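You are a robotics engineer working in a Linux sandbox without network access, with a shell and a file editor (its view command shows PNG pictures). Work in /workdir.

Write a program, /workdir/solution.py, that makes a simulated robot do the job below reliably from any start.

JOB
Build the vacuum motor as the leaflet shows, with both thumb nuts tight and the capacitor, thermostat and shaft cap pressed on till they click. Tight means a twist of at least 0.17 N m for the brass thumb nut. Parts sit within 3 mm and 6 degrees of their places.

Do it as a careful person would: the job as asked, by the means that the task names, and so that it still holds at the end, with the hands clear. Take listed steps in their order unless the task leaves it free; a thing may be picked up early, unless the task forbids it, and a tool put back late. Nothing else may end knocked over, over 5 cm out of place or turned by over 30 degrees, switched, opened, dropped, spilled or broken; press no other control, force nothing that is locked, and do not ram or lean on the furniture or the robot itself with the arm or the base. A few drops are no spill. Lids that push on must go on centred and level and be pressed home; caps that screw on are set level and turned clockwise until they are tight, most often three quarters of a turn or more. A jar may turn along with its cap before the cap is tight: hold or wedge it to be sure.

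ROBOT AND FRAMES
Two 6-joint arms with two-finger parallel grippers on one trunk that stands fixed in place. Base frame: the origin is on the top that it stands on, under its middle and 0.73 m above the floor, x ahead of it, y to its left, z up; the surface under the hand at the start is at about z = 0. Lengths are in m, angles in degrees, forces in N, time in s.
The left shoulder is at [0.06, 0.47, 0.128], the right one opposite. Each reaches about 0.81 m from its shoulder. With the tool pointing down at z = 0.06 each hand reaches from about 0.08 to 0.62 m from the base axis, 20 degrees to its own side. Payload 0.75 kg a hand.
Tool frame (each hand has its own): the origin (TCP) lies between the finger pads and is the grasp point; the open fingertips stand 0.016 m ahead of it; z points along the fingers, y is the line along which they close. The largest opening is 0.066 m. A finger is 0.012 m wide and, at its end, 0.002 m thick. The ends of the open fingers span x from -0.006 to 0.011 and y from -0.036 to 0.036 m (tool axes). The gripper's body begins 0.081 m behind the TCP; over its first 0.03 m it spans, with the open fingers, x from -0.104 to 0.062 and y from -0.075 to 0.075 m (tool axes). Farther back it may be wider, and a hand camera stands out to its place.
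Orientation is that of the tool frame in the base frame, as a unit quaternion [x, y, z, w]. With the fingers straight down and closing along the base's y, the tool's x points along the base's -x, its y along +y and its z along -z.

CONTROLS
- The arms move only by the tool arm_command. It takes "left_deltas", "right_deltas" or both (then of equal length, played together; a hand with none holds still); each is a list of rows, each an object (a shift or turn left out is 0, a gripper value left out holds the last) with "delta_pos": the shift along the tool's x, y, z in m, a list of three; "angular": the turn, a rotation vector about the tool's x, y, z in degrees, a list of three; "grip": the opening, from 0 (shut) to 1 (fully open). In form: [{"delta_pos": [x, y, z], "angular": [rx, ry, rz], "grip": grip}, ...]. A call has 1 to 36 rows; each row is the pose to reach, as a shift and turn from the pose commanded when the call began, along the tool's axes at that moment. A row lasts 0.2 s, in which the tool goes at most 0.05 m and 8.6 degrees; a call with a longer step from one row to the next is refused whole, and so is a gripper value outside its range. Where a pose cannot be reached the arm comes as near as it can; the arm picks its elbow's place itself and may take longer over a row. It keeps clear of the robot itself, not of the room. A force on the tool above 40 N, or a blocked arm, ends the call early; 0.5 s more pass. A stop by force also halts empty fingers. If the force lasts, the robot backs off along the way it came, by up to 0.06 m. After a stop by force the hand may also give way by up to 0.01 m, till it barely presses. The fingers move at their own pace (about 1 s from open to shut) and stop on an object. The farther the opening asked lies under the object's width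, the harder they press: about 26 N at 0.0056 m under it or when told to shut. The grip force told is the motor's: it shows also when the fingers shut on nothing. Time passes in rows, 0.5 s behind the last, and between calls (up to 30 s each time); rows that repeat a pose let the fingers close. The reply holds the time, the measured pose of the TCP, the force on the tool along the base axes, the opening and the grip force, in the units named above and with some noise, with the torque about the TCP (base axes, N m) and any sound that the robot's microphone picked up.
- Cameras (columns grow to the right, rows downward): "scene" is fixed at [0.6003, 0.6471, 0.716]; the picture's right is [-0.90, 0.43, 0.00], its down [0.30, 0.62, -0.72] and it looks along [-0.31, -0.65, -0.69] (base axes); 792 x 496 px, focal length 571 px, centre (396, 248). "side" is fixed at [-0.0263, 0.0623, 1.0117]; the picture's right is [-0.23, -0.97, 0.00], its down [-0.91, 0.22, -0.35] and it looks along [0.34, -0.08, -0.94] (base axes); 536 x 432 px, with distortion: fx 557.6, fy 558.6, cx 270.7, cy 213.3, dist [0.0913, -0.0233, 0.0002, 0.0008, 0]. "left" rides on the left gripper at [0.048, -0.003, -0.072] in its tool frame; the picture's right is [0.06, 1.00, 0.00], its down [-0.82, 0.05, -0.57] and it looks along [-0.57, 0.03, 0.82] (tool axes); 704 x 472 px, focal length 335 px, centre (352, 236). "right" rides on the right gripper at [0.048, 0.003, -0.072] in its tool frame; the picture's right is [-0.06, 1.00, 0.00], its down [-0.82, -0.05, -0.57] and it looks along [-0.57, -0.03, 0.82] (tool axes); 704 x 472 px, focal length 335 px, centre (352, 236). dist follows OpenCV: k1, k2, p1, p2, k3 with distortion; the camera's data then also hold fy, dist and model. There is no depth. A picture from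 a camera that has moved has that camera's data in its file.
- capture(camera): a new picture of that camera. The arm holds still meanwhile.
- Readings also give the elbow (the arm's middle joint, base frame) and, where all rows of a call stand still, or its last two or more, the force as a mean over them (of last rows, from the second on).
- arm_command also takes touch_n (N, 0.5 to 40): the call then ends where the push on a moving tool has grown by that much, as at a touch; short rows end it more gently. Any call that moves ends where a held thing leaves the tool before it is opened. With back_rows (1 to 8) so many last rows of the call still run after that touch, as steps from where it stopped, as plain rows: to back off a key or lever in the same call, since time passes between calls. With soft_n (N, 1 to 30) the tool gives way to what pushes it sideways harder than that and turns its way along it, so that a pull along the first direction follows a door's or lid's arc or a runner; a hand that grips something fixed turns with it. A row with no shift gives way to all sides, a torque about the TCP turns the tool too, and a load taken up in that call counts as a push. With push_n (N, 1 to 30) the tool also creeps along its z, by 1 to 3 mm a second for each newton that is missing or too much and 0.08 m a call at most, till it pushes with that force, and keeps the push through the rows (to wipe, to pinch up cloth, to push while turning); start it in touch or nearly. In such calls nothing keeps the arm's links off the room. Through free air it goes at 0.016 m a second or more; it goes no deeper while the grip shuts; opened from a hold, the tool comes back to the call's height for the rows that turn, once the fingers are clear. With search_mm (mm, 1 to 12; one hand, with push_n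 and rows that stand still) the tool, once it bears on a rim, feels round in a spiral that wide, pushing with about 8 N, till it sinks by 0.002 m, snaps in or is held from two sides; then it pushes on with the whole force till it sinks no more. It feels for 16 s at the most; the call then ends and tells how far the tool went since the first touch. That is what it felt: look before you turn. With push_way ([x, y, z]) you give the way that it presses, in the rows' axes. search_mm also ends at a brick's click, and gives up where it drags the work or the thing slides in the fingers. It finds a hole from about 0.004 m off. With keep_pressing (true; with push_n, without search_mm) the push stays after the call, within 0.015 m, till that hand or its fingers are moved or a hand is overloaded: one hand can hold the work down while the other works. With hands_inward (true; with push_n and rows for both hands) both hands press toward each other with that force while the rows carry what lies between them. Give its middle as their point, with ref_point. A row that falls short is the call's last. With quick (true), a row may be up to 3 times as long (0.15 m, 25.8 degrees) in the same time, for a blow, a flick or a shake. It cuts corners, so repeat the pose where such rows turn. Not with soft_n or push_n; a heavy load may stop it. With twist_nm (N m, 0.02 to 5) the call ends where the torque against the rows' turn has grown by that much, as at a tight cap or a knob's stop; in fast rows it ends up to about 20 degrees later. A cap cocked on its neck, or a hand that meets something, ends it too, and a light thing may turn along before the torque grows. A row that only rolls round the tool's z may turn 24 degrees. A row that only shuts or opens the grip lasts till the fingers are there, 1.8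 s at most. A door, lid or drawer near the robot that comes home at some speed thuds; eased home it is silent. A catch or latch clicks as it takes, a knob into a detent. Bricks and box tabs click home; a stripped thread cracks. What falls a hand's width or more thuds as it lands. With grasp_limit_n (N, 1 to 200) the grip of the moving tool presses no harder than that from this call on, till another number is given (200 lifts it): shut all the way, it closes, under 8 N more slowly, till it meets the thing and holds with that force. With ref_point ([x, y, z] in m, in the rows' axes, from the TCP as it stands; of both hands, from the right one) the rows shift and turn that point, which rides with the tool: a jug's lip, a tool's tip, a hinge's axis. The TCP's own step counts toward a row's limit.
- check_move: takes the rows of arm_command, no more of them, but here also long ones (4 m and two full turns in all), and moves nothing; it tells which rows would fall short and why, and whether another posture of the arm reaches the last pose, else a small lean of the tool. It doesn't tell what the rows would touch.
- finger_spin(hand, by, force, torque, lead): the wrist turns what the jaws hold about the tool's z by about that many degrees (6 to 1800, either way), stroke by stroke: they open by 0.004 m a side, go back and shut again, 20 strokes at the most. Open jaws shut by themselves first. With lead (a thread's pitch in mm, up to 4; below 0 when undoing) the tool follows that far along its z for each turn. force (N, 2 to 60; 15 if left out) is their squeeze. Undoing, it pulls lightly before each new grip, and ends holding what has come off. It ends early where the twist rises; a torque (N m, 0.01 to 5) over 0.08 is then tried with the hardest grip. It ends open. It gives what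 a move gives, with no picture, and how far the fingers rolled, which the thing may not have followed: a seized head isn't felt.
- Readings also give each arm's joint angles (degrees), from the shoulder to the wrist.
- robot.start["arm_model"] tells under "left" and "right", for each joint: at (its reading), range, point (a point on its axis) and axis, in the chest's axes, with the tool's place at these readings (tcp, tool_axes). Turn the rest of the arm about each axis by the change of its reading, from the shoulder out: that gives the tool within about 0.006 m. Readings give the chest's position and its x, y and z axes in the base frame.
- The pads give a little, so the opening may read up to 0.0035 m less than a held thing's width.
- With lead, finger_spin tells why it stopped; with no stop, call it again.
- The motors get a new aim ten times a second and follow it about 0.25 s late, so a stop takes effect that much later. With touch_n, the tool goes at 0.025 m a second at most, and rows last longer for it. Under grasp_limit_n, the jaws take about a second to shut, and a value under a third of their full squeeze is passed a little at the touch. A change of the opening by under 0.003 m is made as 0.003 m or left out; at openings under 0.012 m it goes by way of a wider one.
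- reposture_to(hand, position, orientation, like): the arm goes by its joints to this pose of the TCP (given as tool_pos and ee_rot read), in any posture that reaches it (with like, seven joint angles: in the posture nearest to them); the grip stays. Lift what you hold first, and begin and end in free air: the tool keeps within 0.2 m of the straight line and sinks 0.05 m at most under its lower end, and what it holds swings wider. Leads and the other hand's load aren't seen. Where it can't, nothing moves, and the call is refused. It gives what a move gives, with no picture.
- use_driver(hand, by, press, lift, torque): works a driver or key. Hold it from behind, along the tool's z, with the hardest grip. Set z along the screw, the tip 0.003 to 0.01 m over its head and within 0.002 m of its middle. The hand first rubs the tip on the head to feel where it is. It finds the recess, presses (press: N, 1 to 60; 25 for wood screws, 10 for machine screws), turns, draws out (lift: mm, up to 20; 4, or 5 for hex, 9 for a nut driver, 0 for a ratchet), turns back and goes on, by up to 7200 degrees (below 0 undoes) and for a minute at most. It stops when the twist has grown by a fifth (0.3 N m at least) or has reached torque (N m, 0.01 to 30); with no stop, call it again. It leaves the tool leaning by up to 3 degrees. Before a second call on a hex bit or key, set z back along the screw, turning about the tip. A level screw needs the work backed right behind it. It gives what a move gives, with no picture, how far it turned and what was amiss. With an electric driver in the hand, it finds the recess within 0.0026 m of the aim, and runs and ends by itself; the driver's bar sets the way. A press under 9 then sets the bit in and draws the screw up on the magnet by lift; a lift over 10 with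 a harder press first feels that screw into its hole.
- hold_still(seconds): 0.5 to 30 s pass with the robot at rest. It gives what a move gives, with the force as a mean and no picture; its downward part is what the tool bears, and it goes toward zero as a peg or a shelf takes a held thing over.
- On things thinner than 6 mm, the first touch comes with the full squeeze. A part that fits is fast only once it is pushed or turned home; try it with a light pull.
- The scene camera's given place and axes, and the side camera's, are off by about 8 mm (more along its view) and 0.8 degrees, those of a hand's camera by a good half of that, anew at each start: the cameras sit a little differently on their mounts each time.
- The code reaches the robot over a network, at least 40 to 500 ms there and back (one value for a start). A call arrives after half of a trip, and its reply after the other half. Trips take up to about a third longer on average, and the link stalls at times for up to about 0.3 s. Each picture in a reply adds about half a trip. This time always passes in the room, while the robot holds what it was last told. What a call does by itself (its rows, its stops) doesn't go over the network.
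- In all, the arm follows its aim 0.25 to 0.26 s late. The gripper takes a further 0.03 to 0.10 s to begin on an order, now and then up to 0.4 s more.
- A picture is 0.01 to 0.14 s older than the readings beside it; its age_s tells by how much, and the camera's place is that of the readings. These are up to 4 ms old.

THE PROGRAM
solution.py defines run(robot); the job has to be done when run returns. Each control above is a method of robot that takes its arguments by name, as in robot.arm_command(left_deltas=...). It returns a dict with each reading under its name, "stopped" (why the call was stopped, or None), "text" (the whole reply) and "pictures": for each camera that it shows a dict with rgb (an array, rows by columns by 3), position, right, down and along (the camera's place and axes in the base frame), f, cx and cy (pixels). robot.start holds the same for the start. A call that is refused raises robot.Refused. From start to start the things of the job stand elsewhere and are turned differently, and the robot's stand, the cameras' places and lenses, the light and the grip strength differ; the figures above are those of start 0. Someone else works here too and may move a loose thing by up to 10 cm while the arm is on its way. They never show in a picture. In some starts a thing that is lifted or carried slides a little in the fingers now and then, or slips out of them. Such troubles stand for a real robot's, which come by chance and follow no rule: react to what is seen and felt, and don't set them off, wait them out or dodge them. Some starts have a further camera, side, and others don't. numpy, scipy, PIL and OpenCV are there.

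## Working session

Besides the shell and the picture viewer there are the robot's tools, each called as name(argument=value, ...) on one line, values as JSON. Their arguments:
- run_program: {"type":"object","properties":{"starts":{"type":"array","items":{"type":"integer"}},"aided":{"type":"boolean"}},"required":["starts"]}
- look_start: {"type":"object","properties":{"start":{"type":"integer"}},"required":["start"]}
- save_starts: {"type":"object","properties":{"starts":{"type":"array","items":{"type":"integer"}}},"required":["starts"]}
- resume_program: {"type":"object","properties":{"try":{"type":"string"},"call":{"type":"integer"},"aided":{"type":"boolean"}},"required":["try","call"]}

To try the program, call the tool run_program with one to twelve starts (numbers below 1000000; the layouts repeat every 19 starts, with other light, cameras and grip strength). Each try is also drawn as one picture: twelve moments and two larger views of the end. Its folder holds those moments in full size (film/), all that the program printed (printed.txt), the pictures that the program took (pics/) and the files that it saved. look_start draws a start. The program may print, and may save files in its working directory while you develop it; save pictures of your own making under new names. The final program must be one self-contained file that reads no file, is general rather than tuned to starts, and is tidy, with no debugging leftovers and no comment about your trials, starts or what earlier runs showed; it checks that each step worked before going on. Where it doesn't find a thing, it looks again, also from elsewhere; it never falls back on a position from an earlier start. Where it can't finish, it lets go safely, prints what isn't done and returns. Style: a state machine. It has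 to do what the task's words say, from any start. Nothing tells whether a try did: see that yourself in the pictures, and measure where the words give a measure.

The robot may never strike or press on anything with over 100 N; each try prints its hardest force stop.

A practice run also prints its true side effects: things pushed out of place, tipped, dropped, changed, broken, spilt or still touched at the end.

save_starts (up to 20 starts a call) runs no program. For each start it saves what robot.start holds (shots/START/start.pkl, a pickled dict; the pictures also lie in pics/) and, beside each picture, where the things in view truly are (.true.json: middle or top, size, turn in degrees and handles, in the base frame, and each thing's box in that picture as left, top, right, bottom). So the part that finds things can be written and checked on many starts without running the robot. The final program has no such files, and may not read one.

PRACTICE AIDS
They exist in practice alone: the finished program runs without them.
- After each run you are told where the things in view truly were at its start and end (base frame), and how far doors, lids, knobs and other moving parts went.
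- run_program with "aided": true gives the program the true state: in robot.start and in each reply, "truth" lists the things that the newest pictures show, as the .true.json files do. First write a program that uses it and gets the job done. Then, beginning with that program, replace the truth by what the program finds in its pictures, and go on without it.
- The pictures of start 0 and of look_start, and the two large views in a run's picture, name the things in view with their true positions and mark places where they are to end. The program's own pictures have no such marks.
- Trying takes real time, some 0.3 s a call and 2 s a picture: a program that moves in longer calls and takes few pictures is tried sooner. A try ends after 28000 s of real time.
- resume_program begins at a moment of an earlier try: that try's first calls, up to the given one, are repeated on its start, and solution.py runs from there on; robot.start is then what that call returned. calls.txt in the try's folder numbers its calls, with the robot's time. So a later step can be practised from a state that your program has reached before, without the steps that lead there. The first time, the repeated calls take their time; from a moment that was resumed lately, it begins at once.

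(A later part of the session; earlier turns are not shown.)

```bash
cd /workdir && cat src/90_job.py
```

```text
# ---------------------------------------------------------------- the job

SURVEY = [(0.24, 0.42, 0.22, -10), (0.37, 0.40, 0.22, -5), (0.37, 0.22, 0.235, 3), (0.33, 0.07, 0.235, 7),
          (0.22, 0.05, 0.235, 0), (0.12, 0.07, 0.23, 0), (0.11, 0.24, 0.22, -5), (0.24, 0.24, 0.225, -10)]
FRINGE = [(0.10, 0.11, 0.24, -28), (0.10, 0.24, 0.24, -28)]
HOUSING_VIEWS = [(0.28, 12, 0, 0), (0.25, 22, 0, 85), (0.25, 28, 50, 0), (0.34, 42, 0, 0), (0.25, 28, -50, 0),
                 (0.25, 22, 0, -85), (0.23, 32, 0, -150)]
ATTEMPTS, MOST_PECKS = 10, 18


class Job:
    """The state machine: each state is a method that returns the next one. Trouble in any state leads to recover."""

    def __init__(self, robot):
        self.robot = robot
        self.arms = [Arm(robot, name) for name in ("left", "right")]
        self.scene = Scene(self.arms)
        self.todo, self.doubts, self.troubles = list(STEPS), [], []
        self.thing = self.goal = self.move = self.carry = self.seat = self.sweep = None
        self.gates, self.pictures = [], []
        self.released = self.snug = self.tight = False
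        self.tours = self.moves = self.pecks = self.turned = self.tugs = 0

    def run(self, state):
        while state:
            try:
                state = state()
            except (Trouble, self.robot.Refused) as trouble:
                self.troubles.append(str(trouble))
                state = self.recover if len(self.troubles) < ATTEMPTS + 3 else self.report

    @property
    def step(self):
        return self.todo[0]

    # ------------------------------------------------------------ going and looking

    def go(self, arm, tool, opening=OPENING):
        """Takes a hand, with what it holds, through free air to a pose; returns False if there is no way."""
        carry = self.carry if self.carry and self.carry.arm is arm else None
        legs = self.scene.route(arm, tool, arm.width if carry else opening, carry and (carry.kind.shape, carry.held))
        for leg in legs or ():
            if leg is legs[-1] and not carry and abs(arm.width - opening) > 0.003:
                arm.grip(opening)
            if leg:
                arm.follow(leg, 0.03 if carry else 0.04)
        return legs is not None

    def park(self, arm):
        home = pose(tool_axes(0, 0), (0.25, arm.side * 0.42, 0.25))
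        if np.linalg.norm(gap(arm.tool, home)[:3]) > 0.03 and not self.go(arm, home):
            arm.glide(arm.within_reach(shift(z=0.03) @ arm.tool), pace=0.015)
            if not self.go(arm, home):
                raise Trouble("there is no way to the arm's resting place")

    def view(self, arm, tools):
        """A picture from the first of the poses that the hand can get to, or None."""
        obstacles = self.scene.obstacles()
        for tool in tools:
            if arm.reaches(tool) and min(self.scene.clearance(arm, tool, OPENING, obstacles)) > 0.02 and self.go(arm, tool):
                return arm.look()
        return None

    def tour(self, arm):
        """Pictures of the arm's half of the bench; no two tours take them from the same places."""
        aside = 0.03 * about(Z, 137.5 * self.tours)[:, 0] * (self.tours > 0)
        turned = 20 * math.sin(2 * self.tours)
        pictures = [self.view(arm, [pose(tool_axes(lean, turned), aside + (x, arm.side * y, z + up)) for up in (0, 0.025, 0.05)])
                    for x, y, z, lean in SURVEY + FRINGE * (self.tours > 0)]
        return [picture for picture in pictures if picture]

    def take_stock(self, pictures):
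        """Finds the loose parts in pictures; returns whether all are there."""
        stock = {kind: sum(step.kind is kind for step in self.todo) if kind.grips else 1 for kind in KINDS.values()}
        self.scene.things = [Thing(seen.kind, seen.frame, seen.slant) for seen in spot(pictures, self.scene, stock)]
        return sum(bool(thing.kind.grips) for thing in self.scene.things) == len(self.todo)

    def side_view(self, arm, thing, others):
        """Keeps a picture of a thing from a new side; returns whether there was a way to take it."""
        scene, known = self.scene, [thing.centre - picture.camera[:3, 3] for picture in self.pictures + others]
        cloud = apply(thing.frame, thing.kind.shape.cloud[::9])
        picture = self.view(arm, lookout(scene, arm, cloud, scene.bodies(), scene.obstacles(), known)[:6])
        self.pictures += [picture] if picture else []
        return picture is not None

    def update(self, found):
        self.scene.things.remove(self.thing)
        self.thing = Thing(found.kind, found.frame, found.slant, found.mark)
        self.scene.things.append(self.thing)

    def examine(self, last):
        """The part as the close pictures show it; its exact place is taken from the last that has all of it in view."""
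        scene, thing, pictures = self.scene, self.thing, self.pictures + last
        seen = spot(pictures, scene, {thing.kind: 1}, thing)
        clearest = seen and max((last or pictures)[::-1], key=lambda picture: min(share_in_view(picture, seen[0]), 0.9))
        found = seen and sharpened(seen[0], with_odds(clearest, scene))
        if not found or found.quality < 0.3:
            raise Trouble("the part is not where it was")
        found.lead = seen[0].lead
        if thing.kind.shape is CAPACITOR:
            found.mark = thing.mark * (thing.frame[:3, 2] @ found.frame[:3, 2]) + sum(print_on_top(each, scene, found) for each in pictures)
            if found.mark < 0:
                found.frame, found.mark = found.frame @ thing.kind.over, -found.mark
        return found

    def watch(self):
        """Looks at the held part and its goal with both hands; returns by how much that moved the one from the other."""
        scene, carry, before = self.scene, self.carry, self.carry.offset
        carry.drift(0.3)
        own, other = carry.arm.look(), scene.other(carry.arm).look()
        if scene.pushed(other, hand_at(inverse(other.camera) @ carry.arm.tool, carry.arm.width)):
            carry.spot = scene.housing @ carry.place
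            carry.drift(3)
        carry.check(own)
        shown = carry.watch(own), carry.watch(other)
        if not any(shown):
            raise Trouble("the motor is not where it was")
        if not shown[0] and carry.mates:
            carry.glimpse(own)
        return np.linalg.norm((carry.offset - before)[:2, 3])

    def let_go(self, opening, rise):
        arm, self.carry = self.carry.arm, None
        arm.relax()
        arm.grip(opening)
        arm.glide(arm.within_reach(shift(z=rise) @ arm.tool), pace=0.015)

    def lay(self, site, frame):
        """Leaves the held part on the bench."""
        carry, arm = self.carry, self.carry.arm
        if not self.go(arm, shift(z=0.035) @ carry.tool_for(frame, carry.grasp.frame)):
            raise Trouble("there is no way to the part's resting place")
        with contextlib.suppress(Trouble):
            carry.check(arm.look())
        tool = carry.tool_for(frame)
        tool = shift(z=max(-0.002 - self.scene.headroom(apply(tool, np.vstack(hand_corners(arm.width)))), 0)) @ tool
        with contextlib.suppress(Trouble):
            arm.glide(shift(z=0.008) @ tool, pace=0.01)
            arm.glide(shift(z=-0.004) @ tool, pace=0.004, free=False)
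        self.thing, self.pictures = Thing(carry.kind, carry.part, mark=self.thing.mark), []
        self.scene.things.append(self.thing)
        self.let_go(site.opening(carry.grasp), site.rise)

    # ------------------------------------------------------------ states: finding

    def survey(self):
        """Looks over the bench with both hands, and learns the arms' errors from views of the housing."""
        scene, overview, close_ups = self.scene, [], []
        for arm in self.arms[::-1]:
            arm.jump(pose(tool_axes(10, -arm.side * 30), (0.28, arm.side * 0.3, 0.27)))
            self.park(arm)
        for arm in self.arms:
            pictures = self.tour(arm)
            arm.find_fingers(pictures)
            overview += pictures
            deck = find_deck(overview, scene) if scene.housing is None else apply(scene.housing, DECK * MM * Z)
            for distance, lean, aside, roll in HOUSING_VIEWS:
                axes = tool_axes(lean, heading(deck - arm.shoulder) + arm.side * aside, arm.side * roll)
                picture = self.view(arm, [viewpoint(arm, deck, distance, axes)])
                if picture:
                    close_ups.append(picture)
                    if scene.housing is None:
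                        scene.put_housing(sight_housing(picture, scene, deck))
            self.park(arm)
        self.tours += 1
        if scene.calibrate([copy.copy(picture) for picture in close_ups]) < 6:
            self.scene = Scene(self.arms)
            raise Trouble("the housing was not found")
        scene.mat = find_mat(overview)
        return self.choose if self.take_stock(overview) else self.search

    def search(self):
        """Looks over the bench anew, a second time from other places if a part is missing."""
        pictures = []
        for _ in range(2):
            for arm in self.arms:
                pictures += self.tour(arm)
                self.park(arm)
            self.tours += 1
            self.scene.find_motor(pictures)
            if self.take_stock(pictures):
                break
        kind = self.step.kind
        if self.released and sum(thing.kind is kind for thing in self.scene.things) < sum(step.kind is kind for step in self.todo):
            if self.step.ending == "screw" and not self.tight:
                return self.revisit
            self.doubts.append(f"the {kind.name} was fitted, but not seen in its place afterwards")
            return self.tick_off
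        self.released = False
        return self.choose

    # ------------------------------------------------------------ states: fetching

    def choose(self):
        """Picks the part for the next step."""
        goal = apply(self.scene.housing @ self.step.place, np.zeros(3))
        things = [thing for thing in self.scene.things if thing.kind is self.step.kind]
        if not things:
            raise Trouble("the part was not found")
        self.thing = min(things, key=lambda thing: np.linalg.norm(thing.centre - goal))
        self.pictures, self.moves, self.turned, self.tugs, self.snug, self.tight = [], 0, 0, 0, False, False
        return self.plan

    def plan(self):
        """Plans the part's next move: to the motor, or to a place where it can be taken with a better grasp."""
        self.goal, self.moves = self.step.site(self.scene, self.thing), self.moves + 1
        self.move = next_move(self.scene, self.thing, self.goal, 0.4 * self.moves)
        if self.move is None and self.pictures or self.moves > 10:
            raise Trouble("no grasp was found")
        return self.approach if self.move else self.study

    def study(self):
        """Looks from two sides at a part that seems to lie so that it cannot be taken."""
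        arm = min(self.arms, key=lambda arm: np.linalg.norm(self.thing.centre - arm.shoulder))
        self.park(self.scene.other(arm))
        if not any([self.side_view(arm, self.thing, []) for _ in range(2)]):
            raise Trouble("there is no way to the part")
        self.update(self.examine([]))
        return self.plan

    def approach(self):
        """Looks at the part from near by and from over it, and from the sides while its pose is in doubt."""
        scene, move, thing, arm = self.scene, self.move, self.thing, self.move.arm
        self.park(scene.other(arm))
        over = shift(z=move.source.rise) @ move.start @ move.grasp.frame
        near = self.view(arm, [viewpoint(arm, thing.centre, away + thing.kind.shape.radius, over[:3, :3]) for away in (0.15, 0.2)])
        if not self.go(arm, over):
            raise Trouble("there is no way to the part")
        last = [picture for picture in (near, arm.look()) if picture]
        found = self.examine(last)
        while len(self.pictures) < 3 and (found.lead < 0.15 or not (self.pictures or alike(found, thing)) or not found.marked):
            if not self.side_view(arm, found, last):
                break
            found = self.examine(last)
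        self.update(found)
        start = thing.kind.nearest_twin(found.frame, move.start)
        if np.linalg.norm(found.centre - thing.centre) > 0.008 or np.linalg.norm(gap(start, move.start)[3:]) > 0.12:
            return self.plan
        if np.linalg.norm(gap(arm.tool, over)[:3]) > 0.02 and not self.go(arm, over):
            raise Trouble("there is no way to the part")
        move.start = start
        return self.grasp

    def grasp(self):
        """Takes the part, lifts it and looks how it sits in the fingers."""
        move, arm = self.move, self.move.arm
        tool = move.start @ move.grasp.frame
        up = unit(Z - tool[2, 1] * tool[:3, 1])
        arm.glide(shift(*up * 0.025) @ tool, grip=move.source.opening(move.grasp))
        arm.glide(shift(*up * 0.008) @ tool, pace=0.008)
        arm.glide(tool, pace=0.005, free=False)
        arm.relax()
        arm.grip(0)
        self.scene.things.remove(self.thing)
        self.carry, arm.burden = Carry(self.scene, move), self.thing.kind.weight
        self.carry.held[:3, 3] += (apply(inverse(arm.tool) @ tool, TIP) - TIP) * [1, 0, 1]
        arm.glide(shift(z=0.035) @ tool, pace=0.01)
        self.carry.check(arm.look())
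        return self.bring if move.target is self.goal else self.put_down

    def put_down(self):
        """Leaves the part where it can be taken with a better grasp."""
        self.lay(self.move.target, self.move.end)
        return self.plan

    # ------------------------------------------------------------ states: fitting

    def bring(self):
        """Holds the part over its place, and the other hand's camera beside it."""
        scene, move, carry, step = self.scene, self.move, self.carry, self.step
        arm, helper = move.arm, scene.other(move.arm)
        self.seat, self.gates, self.pecks = shift(z=-step.drop) @ inverse(scene.housing) @ move.end, list(step.gates), 0
        height, mates = self.gates[0]
        carry.aim_at(shift(z=height) @ self.seat, mates)
        if not self.go(arm, shift(z=HOVER) @ carry.tool_for(carry.goal, move.grasp.frame)):
            raise Trouble("there is no way to the motor")
        lowest = shift(z=-HOVER - height) @ arm.tool
        obstacles = np.vstack([scene.obstacles(), arm.cloud(), arm.cloud(lowest), apply(carry.part, carry.kind.shape.cloud)])
        target = apply(carry.goal, post(0, 0, 0.008, 0.002, 0.015))
        views = lookout(scene, helper, target, hand_at(arm.tool, move.grasp.width) + scene.bodies(), obstacles,
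                        [target.mean(0) - (arm.tool @ arm.mount)[:3, 3]])
        for tool in views[:8]:
            if self.go(helper, tool):
                break
        return self.insert

    def insert(self):
        """Takes the part through its next gate; where it meets a rim, tries places round about."""
        carry, arm = self.carry, self.carry.arm
        height, mates = self.gates[0]
        carry.aim_at(shift(z=height) @ self.seat, mates)
        self.watch()
        for _ in range(4):
            arm.glide(carry.tool_at(0.010), pace=0.008)
            if self.watch() < 0.0015:
                break
        for attempt in range(MOST_PECKS - self.pecks):
            aside = 0.0005 * math.sqrt(attempt) * about(Z, 137.5 * self.pecks)[:2, 0]
            arm.glide(carry.tool_at(0.004, aside), pace=0.004)
            if carry.sink(-0.004, aside, 0.0018) or carry.bottomed:
                del self.gates[0]
                return self.insert if self.gates else self.lower
            self.pecks += 1
            arm.glide(carry.tool_at(0.010, aside), pace=0.008, free=False)
            if attempt % 3 == 2:
                carry.aim_at(carry.place, mates if attempt % 2 else [])
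                self.watch()
        raise Trouble("the part does not go in")

    def lower(self):
        """Takes the part down to its seat, or a nut to the start of its thread."""
        carry, arm, step = self.carry, self.carry.arm, self.step
        aside, slack = carry.offset[:2, 3], 0.006 if step.ending == "click" else 0.005
        bottom = -THREAD_START - 0.002 if step.ending == "screw" else step.drop - step.gates[-1][0] - 0.002
        for attempt in range(6):
            stages = np.arange(bottom, carry.offset[2, 3] - 0.004, 0.015)[:0:-1]
            if all(carry.sink(stage, aside, 0.004) for stage in stages) and carry.sink(bottom, aside, slack):
                return {"rest": self.release, "click": self.click, "screw": self.make_room}[step.ending]
            if carry.offset[2, 3] > -0.007:
                self.gates, self.pecks = step.gates[-1:], self.pecks + 3
                arm.glide(carry.tool_at(0.010, aside), pace=0.008, free=False)
                return self.insert
            aside = aside / 2 + 0.001 * about(Z, 137.5 * attempt)[:2, 0]
            arm.glide(carry.tool_at(min(carry.offset[2, 3] + 0.006, -0.005), aside), pace=0.004, free=False)
            self.watch()
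        raise Trouble("the part sticks on its way down")

    def click(self):
        """Presses harder and harder until the part is heard to click."""
        carry, arm = self.carry, self.carry.arm
        for force in (12, 17, 22, 27, 32, 36):
            if not arm.clicked:
                arm.press(carry.tool_at(-self.step.gates[-1][0], carry.offset[:2, 3]), force)
        if not arm.clicked:
            raise Trouble("the part does not click")
        return self.release

    def make_room(self):
        """Takes the other hand out of the reach of the one that is going to turn."""
        self.park(self.scene.other(self.carry.arm))
        return self.centre

    def centre(self):
        """Sets the open hand round the nut, with the wrist's axis on that of the stud."""
        carry, arm = self.carry, self.carry.arm
        arm.relax()
        self.released = True
        arm.grip(carry.grasp.width + ELBOWROOM)
        for attempt in range(5):
            carry.drift(1)
            if not carry.watch(arm.look()):
                raise Trouble("the motor is not where it was")
            tool = shift(z=-0.001) @ carry.coaxial()
            miss = gap(arm.tool @ shift(*TIP), tool @ shift(*TIP))
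            if attempt == 4 or np.linalg.norm(miss[:2]) < 0.002 and abs(miss[2]) < 0.004 and np.linalg.norm(miss[3:]) < 0.03:
                break
            arm.glide(tool, pace=0.003)
            arm.relax()
        self.sweep = carry.sweep(carry.grasp.width + ELBOWROOM)
        if np.ptp(self.sweep) < 20:
            raise Trouble("there is no room to turn the nut")
        return self.tighten if self.snug else self.screw

    def screw(self):
        """Runs the nut down by some sweeps of the wrist; towards the end in short steps, to feel when it is snug."""
        start, end = self.sweep
        if self.turned > MOST_TURNING:
            raise Trouble("the nut does not get tight")
        for _ in range(3):
            self.carry.take_nut(start)
            count = math.ceil((end - start) / 14) if self.turned > FREE_TURNING else 1
            for roll in np.linspace(start, end, count + 1)[1:]:
                self.turned += (end - start) / count
                self.snug = self.carry.arm.wring(roll) > SNUG_TWIST
                if self.snug:
                    return self.centre
        return self.centre

    def tighten(self):
        """Tugs at the snug nut in small steps, till the twist is full or the pads have slid over a rib of its knurl."""
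        start, twists = self.sweep.mean() - 18, [0]
        self.carry.take_nut(start)
        for roll in start + np.arange(3, 37, 3):
            twists.append(self.carry.arm.wring(roll))
            if np.mean(twists[-2:]) > TIGHT_TWISTS[self.tugs]:
                self.tight = True
                return self.release
        self.turned += 36
        self.snug = np.convolve(twists, [0.5, 0.5]).max() > SNUG_TWIST
        self.tugs += int(self.snug)
        if self.tugs < len(TIGHT_TWISTS):
            return self.centre
        self.doubts.append("a thumb nut is as tight as the fingers can turn it, which may be too little")
        self.tight = True
        return self.release

    def revisit(self):
        """Takes the hand back to a nut that is on its stud but not tight."""
        scene, move = self.scene, self.move
        if not self.go(move.arm, shift(z=0.03) @ scene.housing @ self.seat @ move.grasp.frame, move.grasp.width + 0.01):
            raise Trouble("there is no way to the nut")
        self.carry, self.turned = Carry(scene, move), min(self.turned, FREE_TURNING + 1)
        self.carry.aim_at(shift(z=self.step.gates[0][0]) @ self.seat, [])
        return self.centre

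    def release(self):
        self.released = True
        self.let_go(self.goal.opening(self.move.grasp), self.goal.rise)
        return self.inspect

    def inspect(self):
        """Checks that the part sits in its place, from further places if it is not seen at once."""
        scene, shape, arm = self.scene, self.step.kind.shape, self.move.arm
        if any([scene.shows(each.look(), shape, self.seat) for each in self.arms]):
            return self.tick_off
        self.park(scene.other(arm))
        views = lookout(scene, arm, apply(scene.housing @ self.seat, shape.cloud[::9]), scene.bodies(), scene.obstacles())
        for first in (0, 6, 12):
            picture = self.view(arm, views[first:first + 6])
            if picture and scene.shows(picture, shape, self.seat):
                return self.tick_off
        raise Trouble("the part is not seen in its place")

    def tick_off(self):
        self.scene.built.append((self.todo.pop(0).kind.shape, self.seat))
        self.scene.failed.clear()
        self.troubles, self.released = [], False
        for arm in self.arms:
            arm.sounds.clear()
        return self.choose if self.todo else self.retire

    # ------------------------------------------------------------ states: mending and ending

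    def recover(self):
        """Gets the hands out of the work, lays back what is held, and starts the step afresh with a new look."""
        carry, move = self.carry, self.move
        if move:
            self.scene.failed.append((move.arm, move.grasp))
        if carry and (self.released or not carry.holds or len(self.troubles) > ATTEMPTS):
            self.let_go(min(carry.grasp.width + 0.008, OPENING), carry.way_up(self.step) + 0.03)
        elif carry:
            carry.arm.glide(shift(z=carry.way_up(self.step)) @ carry.arm.tool, pace=0.008, free=False)
            self.park(self.scene.other(carry.arm))
            self.lay(move.source, move.start)
        for arm in self.arms:
            self.park(arm)
            arm.jump(arm.tool)
            arm.sounds.clear()
        return self.report if len(self.troubles) >= ATTEMPTS else self.survey if self.scene.housing is None else self.search

    def retire(self):
        for arm in self.arms:
            self.park(arm)
        return self.report

    def report(self):
        if self.todo:
            print(f"Stopped, since {self.troubles[-1]}. Not fitted: {', '.join(step.kind.name for step in self.todo)}.")
        else:
            print("The motor is built.")
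        for doubt in self.doubts:
            print(f"Not confirmed: {doubt}.")


def run(robot):
    job = Job(robot)
    job.run(job.survey)
```

```bash
cd /workdir && cat src/80_track.py; cat harness.py exp.py; cat ff.sh sm.sh lg.sh
```

```text
# ---------------------------------------------------------------- following a held part

def sight_noise(frame, vagueness):
    """How far a good fit may be off: little across the line of sight, more along it, most for vague, slender things."""
    shifts = np.array([0.6, 0.6, 6 * vagueness]) * np.linalg.norm(frame[:3, 3])
    return variance(shifts, 0.3 * vagueness, swing(Z, frame[:3, 3]))


class Carry:
    """A part in the fingers, and where its goal lies as the arm that holds it reckons.

    The unknowns are four poses: the part's in the hand, that of the goal on a perfect motor,
    that of the other hand's camera, and the play of the member that the part meets at the goal.
    """

    def __init__(self, scene, move):
        self.scene, self.arm, self.kind, self.grasp = scene, move.arm, move.source.kind, move.grasp
        self.held, self.spot, self.eye, self.play = inverse(move.grasp.frame), scene.housing, np.eye(4), np.eye(4)
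        self.place, self.members, self.mates = np.eye(4), [], []
        self.doubt = np.zeros((24, 24))
        self.loosen(2.0, 4.0)

    @property
    def part(self):
        return self.arm.tool @ self.held

    @property
    def goal(self):
        return self.spot @ self.play

    @property
    def offset(self):
        """The part's pose as seen from its goal."""
        return inverse(self.goal) @ self.part

    @property
    def holds(self):
        return self.arm.width > 0.4 * self.grasp.width

    def loosen(self, slide, swivel):
        """Allows for the part having slid and swivelled between the pads."""
        pinch = TIP - 0.004 * Z - self.held[:3, 3]
        self.doubt[:6, :6] += variance(np.array([1, 0.15, 1]) * slide, np.array([0.3, 1, 0.3]) * swivel, pivot=pinch)

    def drift(self, millimetres):
        """Allows for the housing having been pushed, and for the arm not having moved quite as it read."""
        self.doubt[6:12, 6:12] += variance(millimetres, 0.3 * millimetres)

    def aim_at(self, place, mates):
        """Takes a place on the housing as the goal."""
        self.spot, self.place, self.play, self.mates = self.spot @ inverse(self.place) @ place, place, np.eye(4), mates
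        self.members = [(shape, inverse(place) @ seat) for shape, seat in self.scene.built]
        self.doubt[6:], self.doubt[:, 6:] = 0, 0
        self.doubt[6:12, 6:12] = variance(3, 1)
        if ARMATURE in mates:
            self.doubt[18:, 18:] = variance(0.4, (0.8, 0.8, 0.01), pivot=(0.05 - place[2, 3]) * Z)
        elif mates:
            self.doubt[18:, 18:] = variance(0.5, (0.2, 0.2, 0.7), pivot=inverse(place)[:3, 3] * [1, 1, 0])

    def measure(self, picture, body, least=0.4, share=0.15, **options):
        """Fits the "part", the "motor" or the "mate" in a picture and learns from that; returns the score, or 0 for a poor fit."""
        tool, own = self.arm.tool, picture.arm is self.arm

        def predict(change, body=body):
            held, spot, eye, play = (nudge(*pair) for pair in zip((self.held, self.spot, self.eye, self.play), change.reshape(4, 6)))
            return inverse(tool @ self.arm.mount if own else eye) @ {"part": tool @ held, "motor": spot, "mate": spot @ play}[body]

        pieces = [("part", self.kind.shape, np.eye(4))] + [
            ("mate" if shape in self.mates else "motor", shape, seat) for shape, seat in self.members]
        frames = {name: predict(np.zeros(24), name) for name in ("part", "motor", "mate")}
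        members = [(shape, seat) for name, shape, seat in pieces if name == body]
        screens = [(shape, frames[name] @ seat) for name, shape, seat in pieces if name != body]
        screens += [] if own else hand_at(frames["part"] @ inverse(self.held), self.grasp.width)
        vagueness = {"motor": 1, "mate": 8, "part": 1 if own else max(1, 0.05 / self.kind.shape.radius)}[body]
        noise = functools.partial(sight_noise, vagueness=vagueness)
        found, change, doubt = fit_and_learn(picture, members, predict, self.doubt, noise, screens=screens, **options)
        if found.score < least or found.shown < share:
            return 0
        self.held, self.spot, self.eye, self.play = (
            nudge(*pair) for pair in zip((self.held, self.spot, self.eye, self.play), change.reshape(4, 6)))
        self.doubt = doubt
        return found.score

    def guess(self):
        """A copy in which to try another account of a picture."""
        other = copy.copy(self)
        other.doubt = self.doubt.copy()
        return other

    def check(self, picture):
        """Finds the part in its own hand's picture, whether it has stayed put in the fingers or slid down."""
        if not self.holds:
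            raise Trouble("the part is not in the fingers")
        to_camera = inverse(self.arm.tool @ self.arm.mount)
        motor = [(shape, to_camera @ self.spot @ seat) for shape, seat in self.members]
        if hidden(apply(to_camera @ self.part, self.kind.shape.cloud[::9]), motor).mean() > 0.5:
            return self.loosen(0.7, 1.5)
        before = self.guess()
        self.loosen(0.3, 1)
        best = self.measure(picture, "part", least=0.33, tries=9)
        for drop in (0, 0.005, 0.01):
            if drop == 0 or best < SURE_FIT:
                slid = before.guess()
                slid.loosen(3, 6)
                slid.held = shift(*-drop * self.arm.tool[2, :3]) @ slid.held
                score = slid.measure(picture, "part", slide=30, tries=24)
                if score > best + 0.05:
                    best, self.__dict__ = score, vars(slid)
        if not best:
            raise Trouble("the part is not in the fingers")

    def observe(self, picture, spread, slide=0, **options):
        """The scores of the motor and, in the other hand's picture, the part. spread is how unsure that camera's place is."""
        own = picture.arm is self.arm
        if not own:
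            self.eye = self.spot @ inverse(self.scene.housing @ self.place) @ picture.camera
            self.doubt[12:18], self.doubt[:, 12:18] = 0, 0
            self.doubt[12:18, 12:18] = variance(spread, spread / 4)
        motor = self.measure(picture, "motor", slide=slide, **options)
        if motor and self.mates:
            self.measure(picture, "mate", tries=9)
        return [motor] if own else [motor, motor and self.measure(picture, "part", slide=slide / 2, **options)]

    def watch(self, picture):
        """Learns from a picture of either hand, seeking farther if things are not where expected; returns whether it showed the motor."""
        before, own = self.guess(), picture.arm is self.arm
        scores = self.observe(picture, 4, tries=9)
        for yaw in (0, -7, 7, -14) if own else (0,):
            if min(scores) < (0.5 if yaw else SURE_FIT):
                lost = before.guess()
                if own:
                    lost.spot = lost.spot @ pose(about(Z, yaw))
                    lost.drift(7)
                else:
                    lost.loosen(1, 1)
                    lost.doubt[:12, :12] *= 12
                others = lost.observe(picture, 8, slide=45, least=0.48, tries=27)
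                if sum(others) > sum(scores) + 0.06:
                    scores, self.__dict__ = others, vars(lost)
        return scores[0] > 0

    def glimpse(self, picture):
        """Learns from a picture that shows little more of the motor than the tip of the member at the gate."""
        self.drift(1)
        self.measure(picture, "mate", least=0.48, share=0.05, slide=30, tries=9)

    def tool_for(self, frame, grasp=None):
        """The tool pose that brings the part to a pose; a round part leaves the hand turned as it is, or as a grasp has it."""
        if not self.kind.period:
            part = self.part if grasp is None else frame @ grasp @ self.held
            frame = pose(swing(part[:3, 2], frame[:3, 2]) @ part[:3, :3], frame[:3, 3])
        return frame @ inverse(self.held)

    def tool_at(self, height, aside=(0, 0)):
        """The tool pose that holds the part upright at a height above the goal."""
        return self.tool_for(self.spot @ pose(about(Z, heading(self.play[:3, 0])), self.play[:3, 3] + [*aside, height]))

    def coaxial(self):
        """The tool pose with the fingertips at the goal and the wrist's axis upright, or as nearly so as the arm reaches."""
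        wrist = self.arm.wrist_at(self.arm.tool)
        axes = swing(wrist[:3, 2], -self.spot[:3, 2]) @ wrist[:3, :3]
        return self.arm.within_reach(pose(axes, self.goal[:3, 3] - axes[:, 2] * TIP[2]) @ inverse(wrist) @ self.arm.tool)

    def room(self, tools, opening):
        """How far the hand stays from the motor at each of some poses."""
        motor = np.vstack([apply(self.spot @ seat, shape.cloud) for shape, seat in self.members])
        return np.array([hand_distances(motor, tool, opening).min() for tool in tools])

    def sweep(self, opening):
        """The ends of the nearest range of angles through which the wrist can roll well clear of the motor."""
        joints, rolls = self.arm.joints, np.arange(-162, 163, 3)
        room = self.room([self.arm.tool_at(np.r_[joints[:5], roll]) for roll in rolls], opening)
        free = room > np.clip(0.6 * room.max(), 0.002, 0.0045)
        ranges = [rolls[run] for run, in ndimage.find_objects(ndimage.label(free)[0])]
        return min(ranges, key=lambda each: abs(each - joints[5]).min(), default=joints[5:])[[0, -1]]

    def take_nut(self, roll):
        """Lets go of a nut and grips it again with the wrist rolled to an angle."""
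        self.arm.regrip(roll, self.grasp.width + ELBOWROOM)
        if self.arm.width < self.grasp.width - 0.0035:
            raise Trouble("the nut is not between the fingers")

    def sink(self, height, aside, slack):
        """Lowers the part to a height above the goal, with a little more push if it lags; returns whether it got there."""
        self.arm.glide(self.tool_at(height, aside), pace=0.004, free=False)
        if 0 < self.offset[2, 3] - height - slack < 0.0025:
            self.arm.shove(0.003)
        return self.offset[2, 3] < height + slack

    @property
    def bottomed(self):
        """Whether the part is through its gate and the fingers, resting on the motor, can take it no deeper."""
        return self.offset[2, 3] < -0.0012 and self.room([self.arm.tool], self.grasp.width)[0] < 0.001

    def way_up(self, step):
        """How far the part has to rise to be free of the motor."""
        return max(step.gates[0][0] + HOVER + step.place[2, 3] - self.place[2, 3] - self.offset[2, 3], 0) if self.members else 0


def lookout(scene, arm, target, blockers, obstacles, unlike=()):
    """Tool poses from which the arm's camera has a free view of some points, the best first.

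    blockers are (shape, pose) bodies that may hide them; unlike are lines of sight that are known already.
    The higher the points are, the more room the picture leaves for what is under them.
    """
    middle, options = target.mean(0), []
    dip = 12 + 120 * middle[2]
    for distance, slant, aside in itertools.product((0.17, 0.2, 0.24, 0.29), (34, 48, 62), range(-60, 61, 20)):
        towards = heading(middle - arm.shoulder) + aside
        tool = viewpoint(arm, middle, distance, tool_axes(slant - dip, towards), about(Y, -dip)[:, 2])
        joints = arm.joints_for(tool)
        if arm.spare(joints) > 2 and min(scene.clearance(arm, tool, OPENING, obstacles)) > 0.02:
            to_camera, line = inverse(tool @ arm.mount), about(Z, towards)[:, 0]
            covered = hidden(apply(to_camera, target), [(shape, to_camera @ frame) for shape, frame in blockers]).mean()
            likeness = max([(unit(line[:2]) @ unit(known[:2])) ** 2 for known in unlike], default=0)
            options.append((2 * covered + likeness + 5 * distance + abs(aside) / 150 + abs(slant - 53) / 60, tool))
    return [tool for _, tool in sorted(options, key=lambda option: option[0])]


# ======== DEV HARNESS
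import pickle, io, os, time, traceback, json
np.set_printoptions(precision=1, suppress=True, linewidth=200)
class Proxy:
    def __init__(s, r, n=0): s._r, s.n, s.t, s.start, s.Refused = r, n, 0, r.start, r.Refused
    def __getattr__(s, k):
        f = getattr(s._r, k)
        def call(**kw):
            s.n += 1; out = f(**kw); s.t = out.get('t', s.t); s.last = out
            odd = [l for l in out['text'].split('\n') if not re.match(r't:|left_|right_|chest |(left|right) joints allow|hardest press|stops so far', l)]
            if k != 'capture' and (out.get('stopped') or odd): LOG('  !', k, out.get('stopped'), odd)
            return out
        return call
def _shared():
    d = {}
    for k, v in list(globals().items()):
        if isinstance(v, (Shape, Hull)) or (isinstance(v, type) and k[0].isupper() and v.__module__ == Job.__module__): d['g:' + k] = v
    for i, v in enumerate(RODS): d[f'r:{i}'] = v
    for k, v in KINDS.items(): d['k:' + k] = v
    for i, v in enumerate(STEPS): d[f's:{i}'] = v
    return d
def _new(cls): return cls.__new__(cls)
def snapshot(obj, path):
    ids = {id(v): k for k, v in _shared().items()}; ids[id(_new)] = 'new'
    class P(pickle.Pickler):
        def persistent_id(s, o):
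            if isinstance(o, Proxy): return 'robot'
            if isinstance(o, Picture): return 'none'
            return ids.get(id(o))
        def reducer_override(s, o):
            if id(type(o)) in ids and not isinstance(o, BaseException):
                st = dict(o.__dict__)
                if isinstance(o, Job): st['pictures'] = []
                if isinstance(o, Site): st.update(strains=None, choices=None, stances={}, obstacles=None, screens=())
                if isinstance(o, Arm): st['reply'] = {k: v for k, v in st['reply'].items() if k != 'pictures'}
                return _new, (type(o),), st
            return NotImplemented
    with open(path, 'wb') as f: P(f).dump(obj)
def unsnap(path, robot):
    d = {**_shared(), 'robot': robot, 'none': None, 'new': _new}
    class U(pickle.Unpickler):
        def persistent_load(s, k): return d[k]
    return U(open(path, 'rb')).load()
_log = []
def LOG(*a):
    with open('log.txt', 'a') as f: print(ROBOT.n, f'{ROBOT.t:.0f}s', *a, file=f)
def mm(v): return np.round(np.asarray(v) * 1e3, 1)
def show_pose(F): return f'{mm(F[:3,3])} {np.round(np.degrees(turn_vector(F[:3,:3])),1)}'
def draw(picture, bodies, name):
    k = 2; im = cv2.resize(picture.rgb, None, fx=k, fy=k, interpolation=cv2.INTER_CUBIC)
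    for j, (mem, fr, scr) in enumerate(bodies):
        P, T = visible_edges(picture, mem, fr, scr, limit=1500); uv = picture.project(apply(fr, P))
        for u, v in (uv[picture.in_view(uv)] + .5) * k - .5:
            cv2.circle(im, (int(round(u * 16)), int(round(v * 16))), 11, [(255, 0, 255), (0, 255, 255)][j % 2], -1, cv2.LINE_AA, 4)
    os.makedirs('dbg', exist_ok=True); cv2.imwrite(f'dbg/{name}.jpg', im[..., ::-1])
_fal = fit_and_learn; _drawn = [None, []]
def fit_and_learn(picture, members, predict, doubt, noise, **o):
    out = _fal(picture, members, predict, doubt, noise, **o)
    if len(doubt) < 30:
        if _drawn[0] is not picture: _drawn[:] = picture, []
        _drawn[1].append((members, out[0].frame, o.get('screens', ())))
        draw(picture, _drawn[1], f'{ROBOT.n:04d}_{picture.arm.name}')
        LOG(f'    fit {picture.arm.name[0]} n{len(members)} {out[0].score:.2f} shown {out[0].shown:.2f} d', mm(gap(predict(np.zeros(len(doubt))), out[0].frame)[:3]))
    return out
_exam = Job.examine
def examine(job, last):
    o = _exam(job, last); draw(o.view, [([(o.kind.shape, np.eye(4))], inverse(o.view.camera) @ o.frame, ())], f'{ROBOT.n:04d}_{o.view.arm.name}')
    LOG(f'    seen {o.kind.name} q{o.quality:.2f} lead {o.lead:.2f} n{len(job.pictures)} at', mm(o.centre), 'moved', mm(o.centre - job.thing.centre), f'{o.kind.difference(o.frame, job.thing.frame):.0f}deg tilt {angle_between(o.frame[:3,2],Z):.0f}', f'mark {o.mark:.2f}' if o.mark else ''); return o
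Job.examine = examine
def wrap_state(name):
    f = getattr(Job, name)
    def g(self):
        os.makedirs('snap', exist_ok=True); snapshot((self, name), f'snap/{ROBOT.n}.pkl') if not os.path.exists(f'snap/{ROBOT.n}.pkl') else None
        if STOP(self, name) or time.time() > LIMIT[0] or LIMIT[1] > 12: LOG('ABORT'); raise KeyboardInterrupt
        try: out = f(self)
        except (Trouble, ROBOT.Refused) as t: LIMIT[1] += 1; LOG('  TROUBLE', t); print('TROUBLE', ROBOT.n, self.todo[0].kind.name if self.todo else '', name, t); raise
        if name in ('screw', 'tighten'):
            a = self.carry.arm; w = inverse(self.carry.goal) @ a.wrist_at(a.tool) @ shift(z=TIP[2]); LOG(f'   stroke sw{np.ptp(self.sweep):.0f} {self.turned:.0f} tips{mm(w[:3,3])} w{a.width*1e3:.1f} tw', *TW); TW.clear()
        if name == 'plan' and self.move: mv = self.move; LOG('  move', mv.arm.name, 'lean', mv.grasp.lean, mm(mv.grasp.width), f'cost {mv.cost:.1f}', 'goal' if mv.target is self.goal else mm(mv.end[:3, 3]))
        return out
    g.__name__ = name; setattr(Job, name, g)
_glide, _press, _watch = Arm.glide, Arm.press, Job.watch
def state_of(a):
    r = a.reply; c = JOB.carry
    return (f"off {show_pose(c.offset)} " if c and c.members and c.arm is a else '') + f"F{r[a.name+'_contact_force']} M{r[a.name+'_moment']} w{a.width*1e3:.1f} {r['stopped'] or ''} {a.sounds or ''}"
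def glide(a, goal, **o):
    out = _glide(a, goal, **o); g = gap(goal @ shift(*TIP), a.tool @ shift(*TIP))
    LOG('   glide', a.name[0], 'miss', mm(g[:3]), np.degrees(g[3:]).round(1), state_of(a)); return out
def press(a, goal, force, **o):
    out = _press(a, goal, force, **o); LOG('   press', force, state_of(a)); return out
def watch(job):
    out = _watch(job); c = job.carry; LOG('  WATCH', show_pose(c.offset), 'play', show_pose(c.play), 'held', show_pose(c.grasp.frame @ c.held)); return out
_send = Arm.send
def send(a, aims, grip=None):
    q0, a0, sag = a.joints.copy(), a.aim.copy(), a.lag.copy(); out = _send(a, aims, grip); r = a.reply
    with open('sends.pkl', 'ab') as f: pickle.dump((ROBOT.n, a.name, q0, a0, np.array(aims), a.joints.copy(), sag, r[a.name + '_contact_force'], r[a.name + '_moment'], ROBOT.t, out), f)
    return out
Arm.send = send
TW = []
_grip = Arm.grip
def grip(a, o):
    b = a.tool; _grip(a, o)
    if o == 0 and JOB.move: LOG('   gripped miss', mm(gap(JOB.move.start @ JOB.move.grasp.frame @ shift(*TIP), a.tool @ shift(*TIP))[:3]), f'w{a.width*1e3:.1f}')
Arm.grip = grip
_shove, _shows, _check, _pot = Arm.shove, Scene.shows, Carry.check, print_on_top
_wring = Arm.wring
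def wring(a, roll):
    out = _wring(a, roll); TW.append(f'{out*100:.0f}'); return out
Arm.wring = wring
def shove(a, goal): _shove(a, goal); LOG('   shove', state_of(a))
_fit = fit; _last = [None]
def fit(*a, **o): _last[0] = (_fit(*a, **o), a); return _last[0][0]
def shows(sc, picture, shape, seat):
    out = _shows(sc, picture, shape, seat); f, a = _last[0]
    if len(a[1]) == 1:
        _drawn[1].append((a[1], f.frame, a[4])); draw(picture, _drawn[1], f'{ROBOT.n:04d}_{picture.arm.name}')
        LOG(f'  SHOWS {picture.arm.name[0]} {out} {f.score:.2f} shown {f.shown:.2f}', show_pose(inverse(a[2] @ shift(*shape.centre)) @ f.frame @ shift(*shape.centre)))
    else: LOG(f'  SHOWS {picture.arm.name[0]} no motor {f.score:.2f} shown {f.shown:.2f}')
    return out
def check(c, picture):
    before = c.held; _check(c, picture); LOG('  CHECK held', show_pose(c.grasp.frame @ c.held), f'w{c.arm.width*1e3:.1f}', 'SLID' if np.linalg.norm(gap(before @ shift(*c.kind.shape.centre), c.held @ shift(*c.kind.shape.centre))[:3]) > 0.0025 else '')
Arm.shove, Scene.shows, Carry.check = shove, shows, check
_cw = Carry.watch
def cwatch(c, picture):
    before, d0 = c.spot, c.__dict__; out = _cw(c, picture)
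    if c.__dict__ is not d0: LOG('  WIDE', picture.arm.name, show_pose(inverse(before) @ c.spot))
    return out
Carry.watch = cwatch
Arm.glide, Arm.press, Job.watch = glide, press, watch
def STOP(job, name): return False
def PREP(job): pass
LIMIT = [time.time() + 130 * 60, 0]
def run(robot):
    global ROBOT, JOB
    src = open('/workdir/src/90_job.py').read().split('--- states', 1)[1]
    names = set(re.findall(r'def (\w+)\(self\):', src)) & (set(re.findall(r'self\.(\w+)\b(?!\()', open('/workdir/src/90_job.py').read())) | {'survey'})
    for name in names: wrap_state(name)
    try:
        if robot.start['t'] > 0.5:
            d, n = open('/workdir/resume.txt').read().split(); ROBOT = Proxy(robot, int(n))
            job, state = unsnap(f'/workdir/runs/{d}/snap/{n}.pkl', ROBOT)
        else:
            ROBOT = Proxy(robot); job, state = Job(ROBOT), 'survey'
        for a in job.arms: vars(a).setdefault('lag', np.zeros(6)); vars(a).setdefault('burden', 0); vars(a).setdefault('skew', np.zeros(6)); vars(a).setdefault('told', a.forward(a.joints))
        for k, v in dict(doubts=[], snug=False, tight=False, tugs=0).items(): vars(job).setdefault(k, v)
        JOB = job; PREP(job)
        job.run(getattr(job, state))
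    except KeyboardInterrupt: pass
    except Exception: LOG(traceback.format_exc()); print(traceback.format_exc()[-400:])
    print('calls', ROBOT.n, 't', ROBOT.t)
def PREP(job): pass
#!/bin/bash
# ff.sh seed runs...
s=$1; shift; printf '%s\n' "$@" | OMP_NUM_THREADS=1 timeout 570 xargs -P2 -n1 python3 fake.py $s 2>&1 | sed 's/| thermos/|T/g;s/| capacit/|C/g;s/| bearing/|B/g;s/| steel s/|S/g;s/| field c/|F/g;s/| armatur/|A/g;s/| brush p/|P/g;s/| brush/|b/g;s/| nylon s/|n/g;s/| end bra/|E/g;s/| thumb n/|N/g;s/| fan/|f/g;s/| shaft c/|c/g'
#!/bin/bash
# sm.sh rundir: one line a step: moves, pecks, times
python3 - "$@" <<'P'
import sys,re,glob
for r in sys.argv[1:]:
  for d in sorted(glob.glob(f'/workdir/runs/{r}*')):
    print('==',d.split('/')[-1]);cur=[];t0=0;n0=0;pecks=0
    for l in open(d+'/log.txt'):
        w=l.split()
        if len(w)<3 or not w[0].isdigit(): print(l.rstrip()[:150]);continue
        n,t=int(w[0]),int(w[1][:-1])
        if w[2]=='move': cur.append(f"{w[3][0]}{w[5]}"+('*' if 'goal' in l else ''))
        elif w[2]=='seen' and ' n0 ' not in l: cur.append('v')
        elif w[2]=='INSERT': cur.append('I');
        elif w[2]=='LOWER': cur.append('L')
        elif w[2]=='WATCH': cur.append('w')
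        elif w[2]=='WIDE': cur.append('W')
        elif w[2]=='TIGHTEN': cur.append('T')
        elif w[2]=='shove': cur.append('s')
        elif w[2]=='press': cur.append('p'+w[3])
        elif w[2]=='CENTRE': cur.append('C')
        elif w[2]=='CHECK' and 'SLID' in l: cur.append('slid')
        elif w[2]=='SHOWS': cur.append('+' if 'True' in l else '-')
        elif w[2]=='TROUBLE': cur.append(f"[{n}!{' '.join(w[3:])[-26:]}]")
        elif w[2]=='!' and 'snap' not in l: cur.append(f"[{n} {' '.join(w[4:])[:60]}]")
        elif w[2] in('TICK_OFF','REPORT'):
            s=' '.join(cur).replace('I w w','I');s=re.sub(r'(?<=[swL]) (?=[swL]\b)','',s)
            print(f"{n0}-{n} {t-t0}s {' '.join(w[3:-3])[:9]}: {s}");cur=[];t0=t;n0=n
    if cur: print(n0,'-',n,' '.join(cur))
P
#!/bin/bash
# lg.sh run [from] [to] [pattern to exclude]: compact log; glides only while near the motor
grep -v "${4:- fit }" $(ls -d /workdir/runs/$1*|head -1)/log.txt | awk -v a=${2:-0} -v b=${3:-99999} '($1+0>=a && $1+0<=b) || $1+0==0' | grep -v 'glide . miss[^o]*$\|PLAN\|APPROACH\|GRASP\|CHOOSE\|SCREW\|TICK\|INSPECT\|LOWER\|RELEASE' | sed 's/  */ /g;s/\[ /[/g;s/ \]/]/g;s/glide . miss.* off /off /;s/ play \[0. 0. 0.\] \[0. 0. 0.\]//;s/ M\[[^]]*\]//' | cut -c1-${W:-170}
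```

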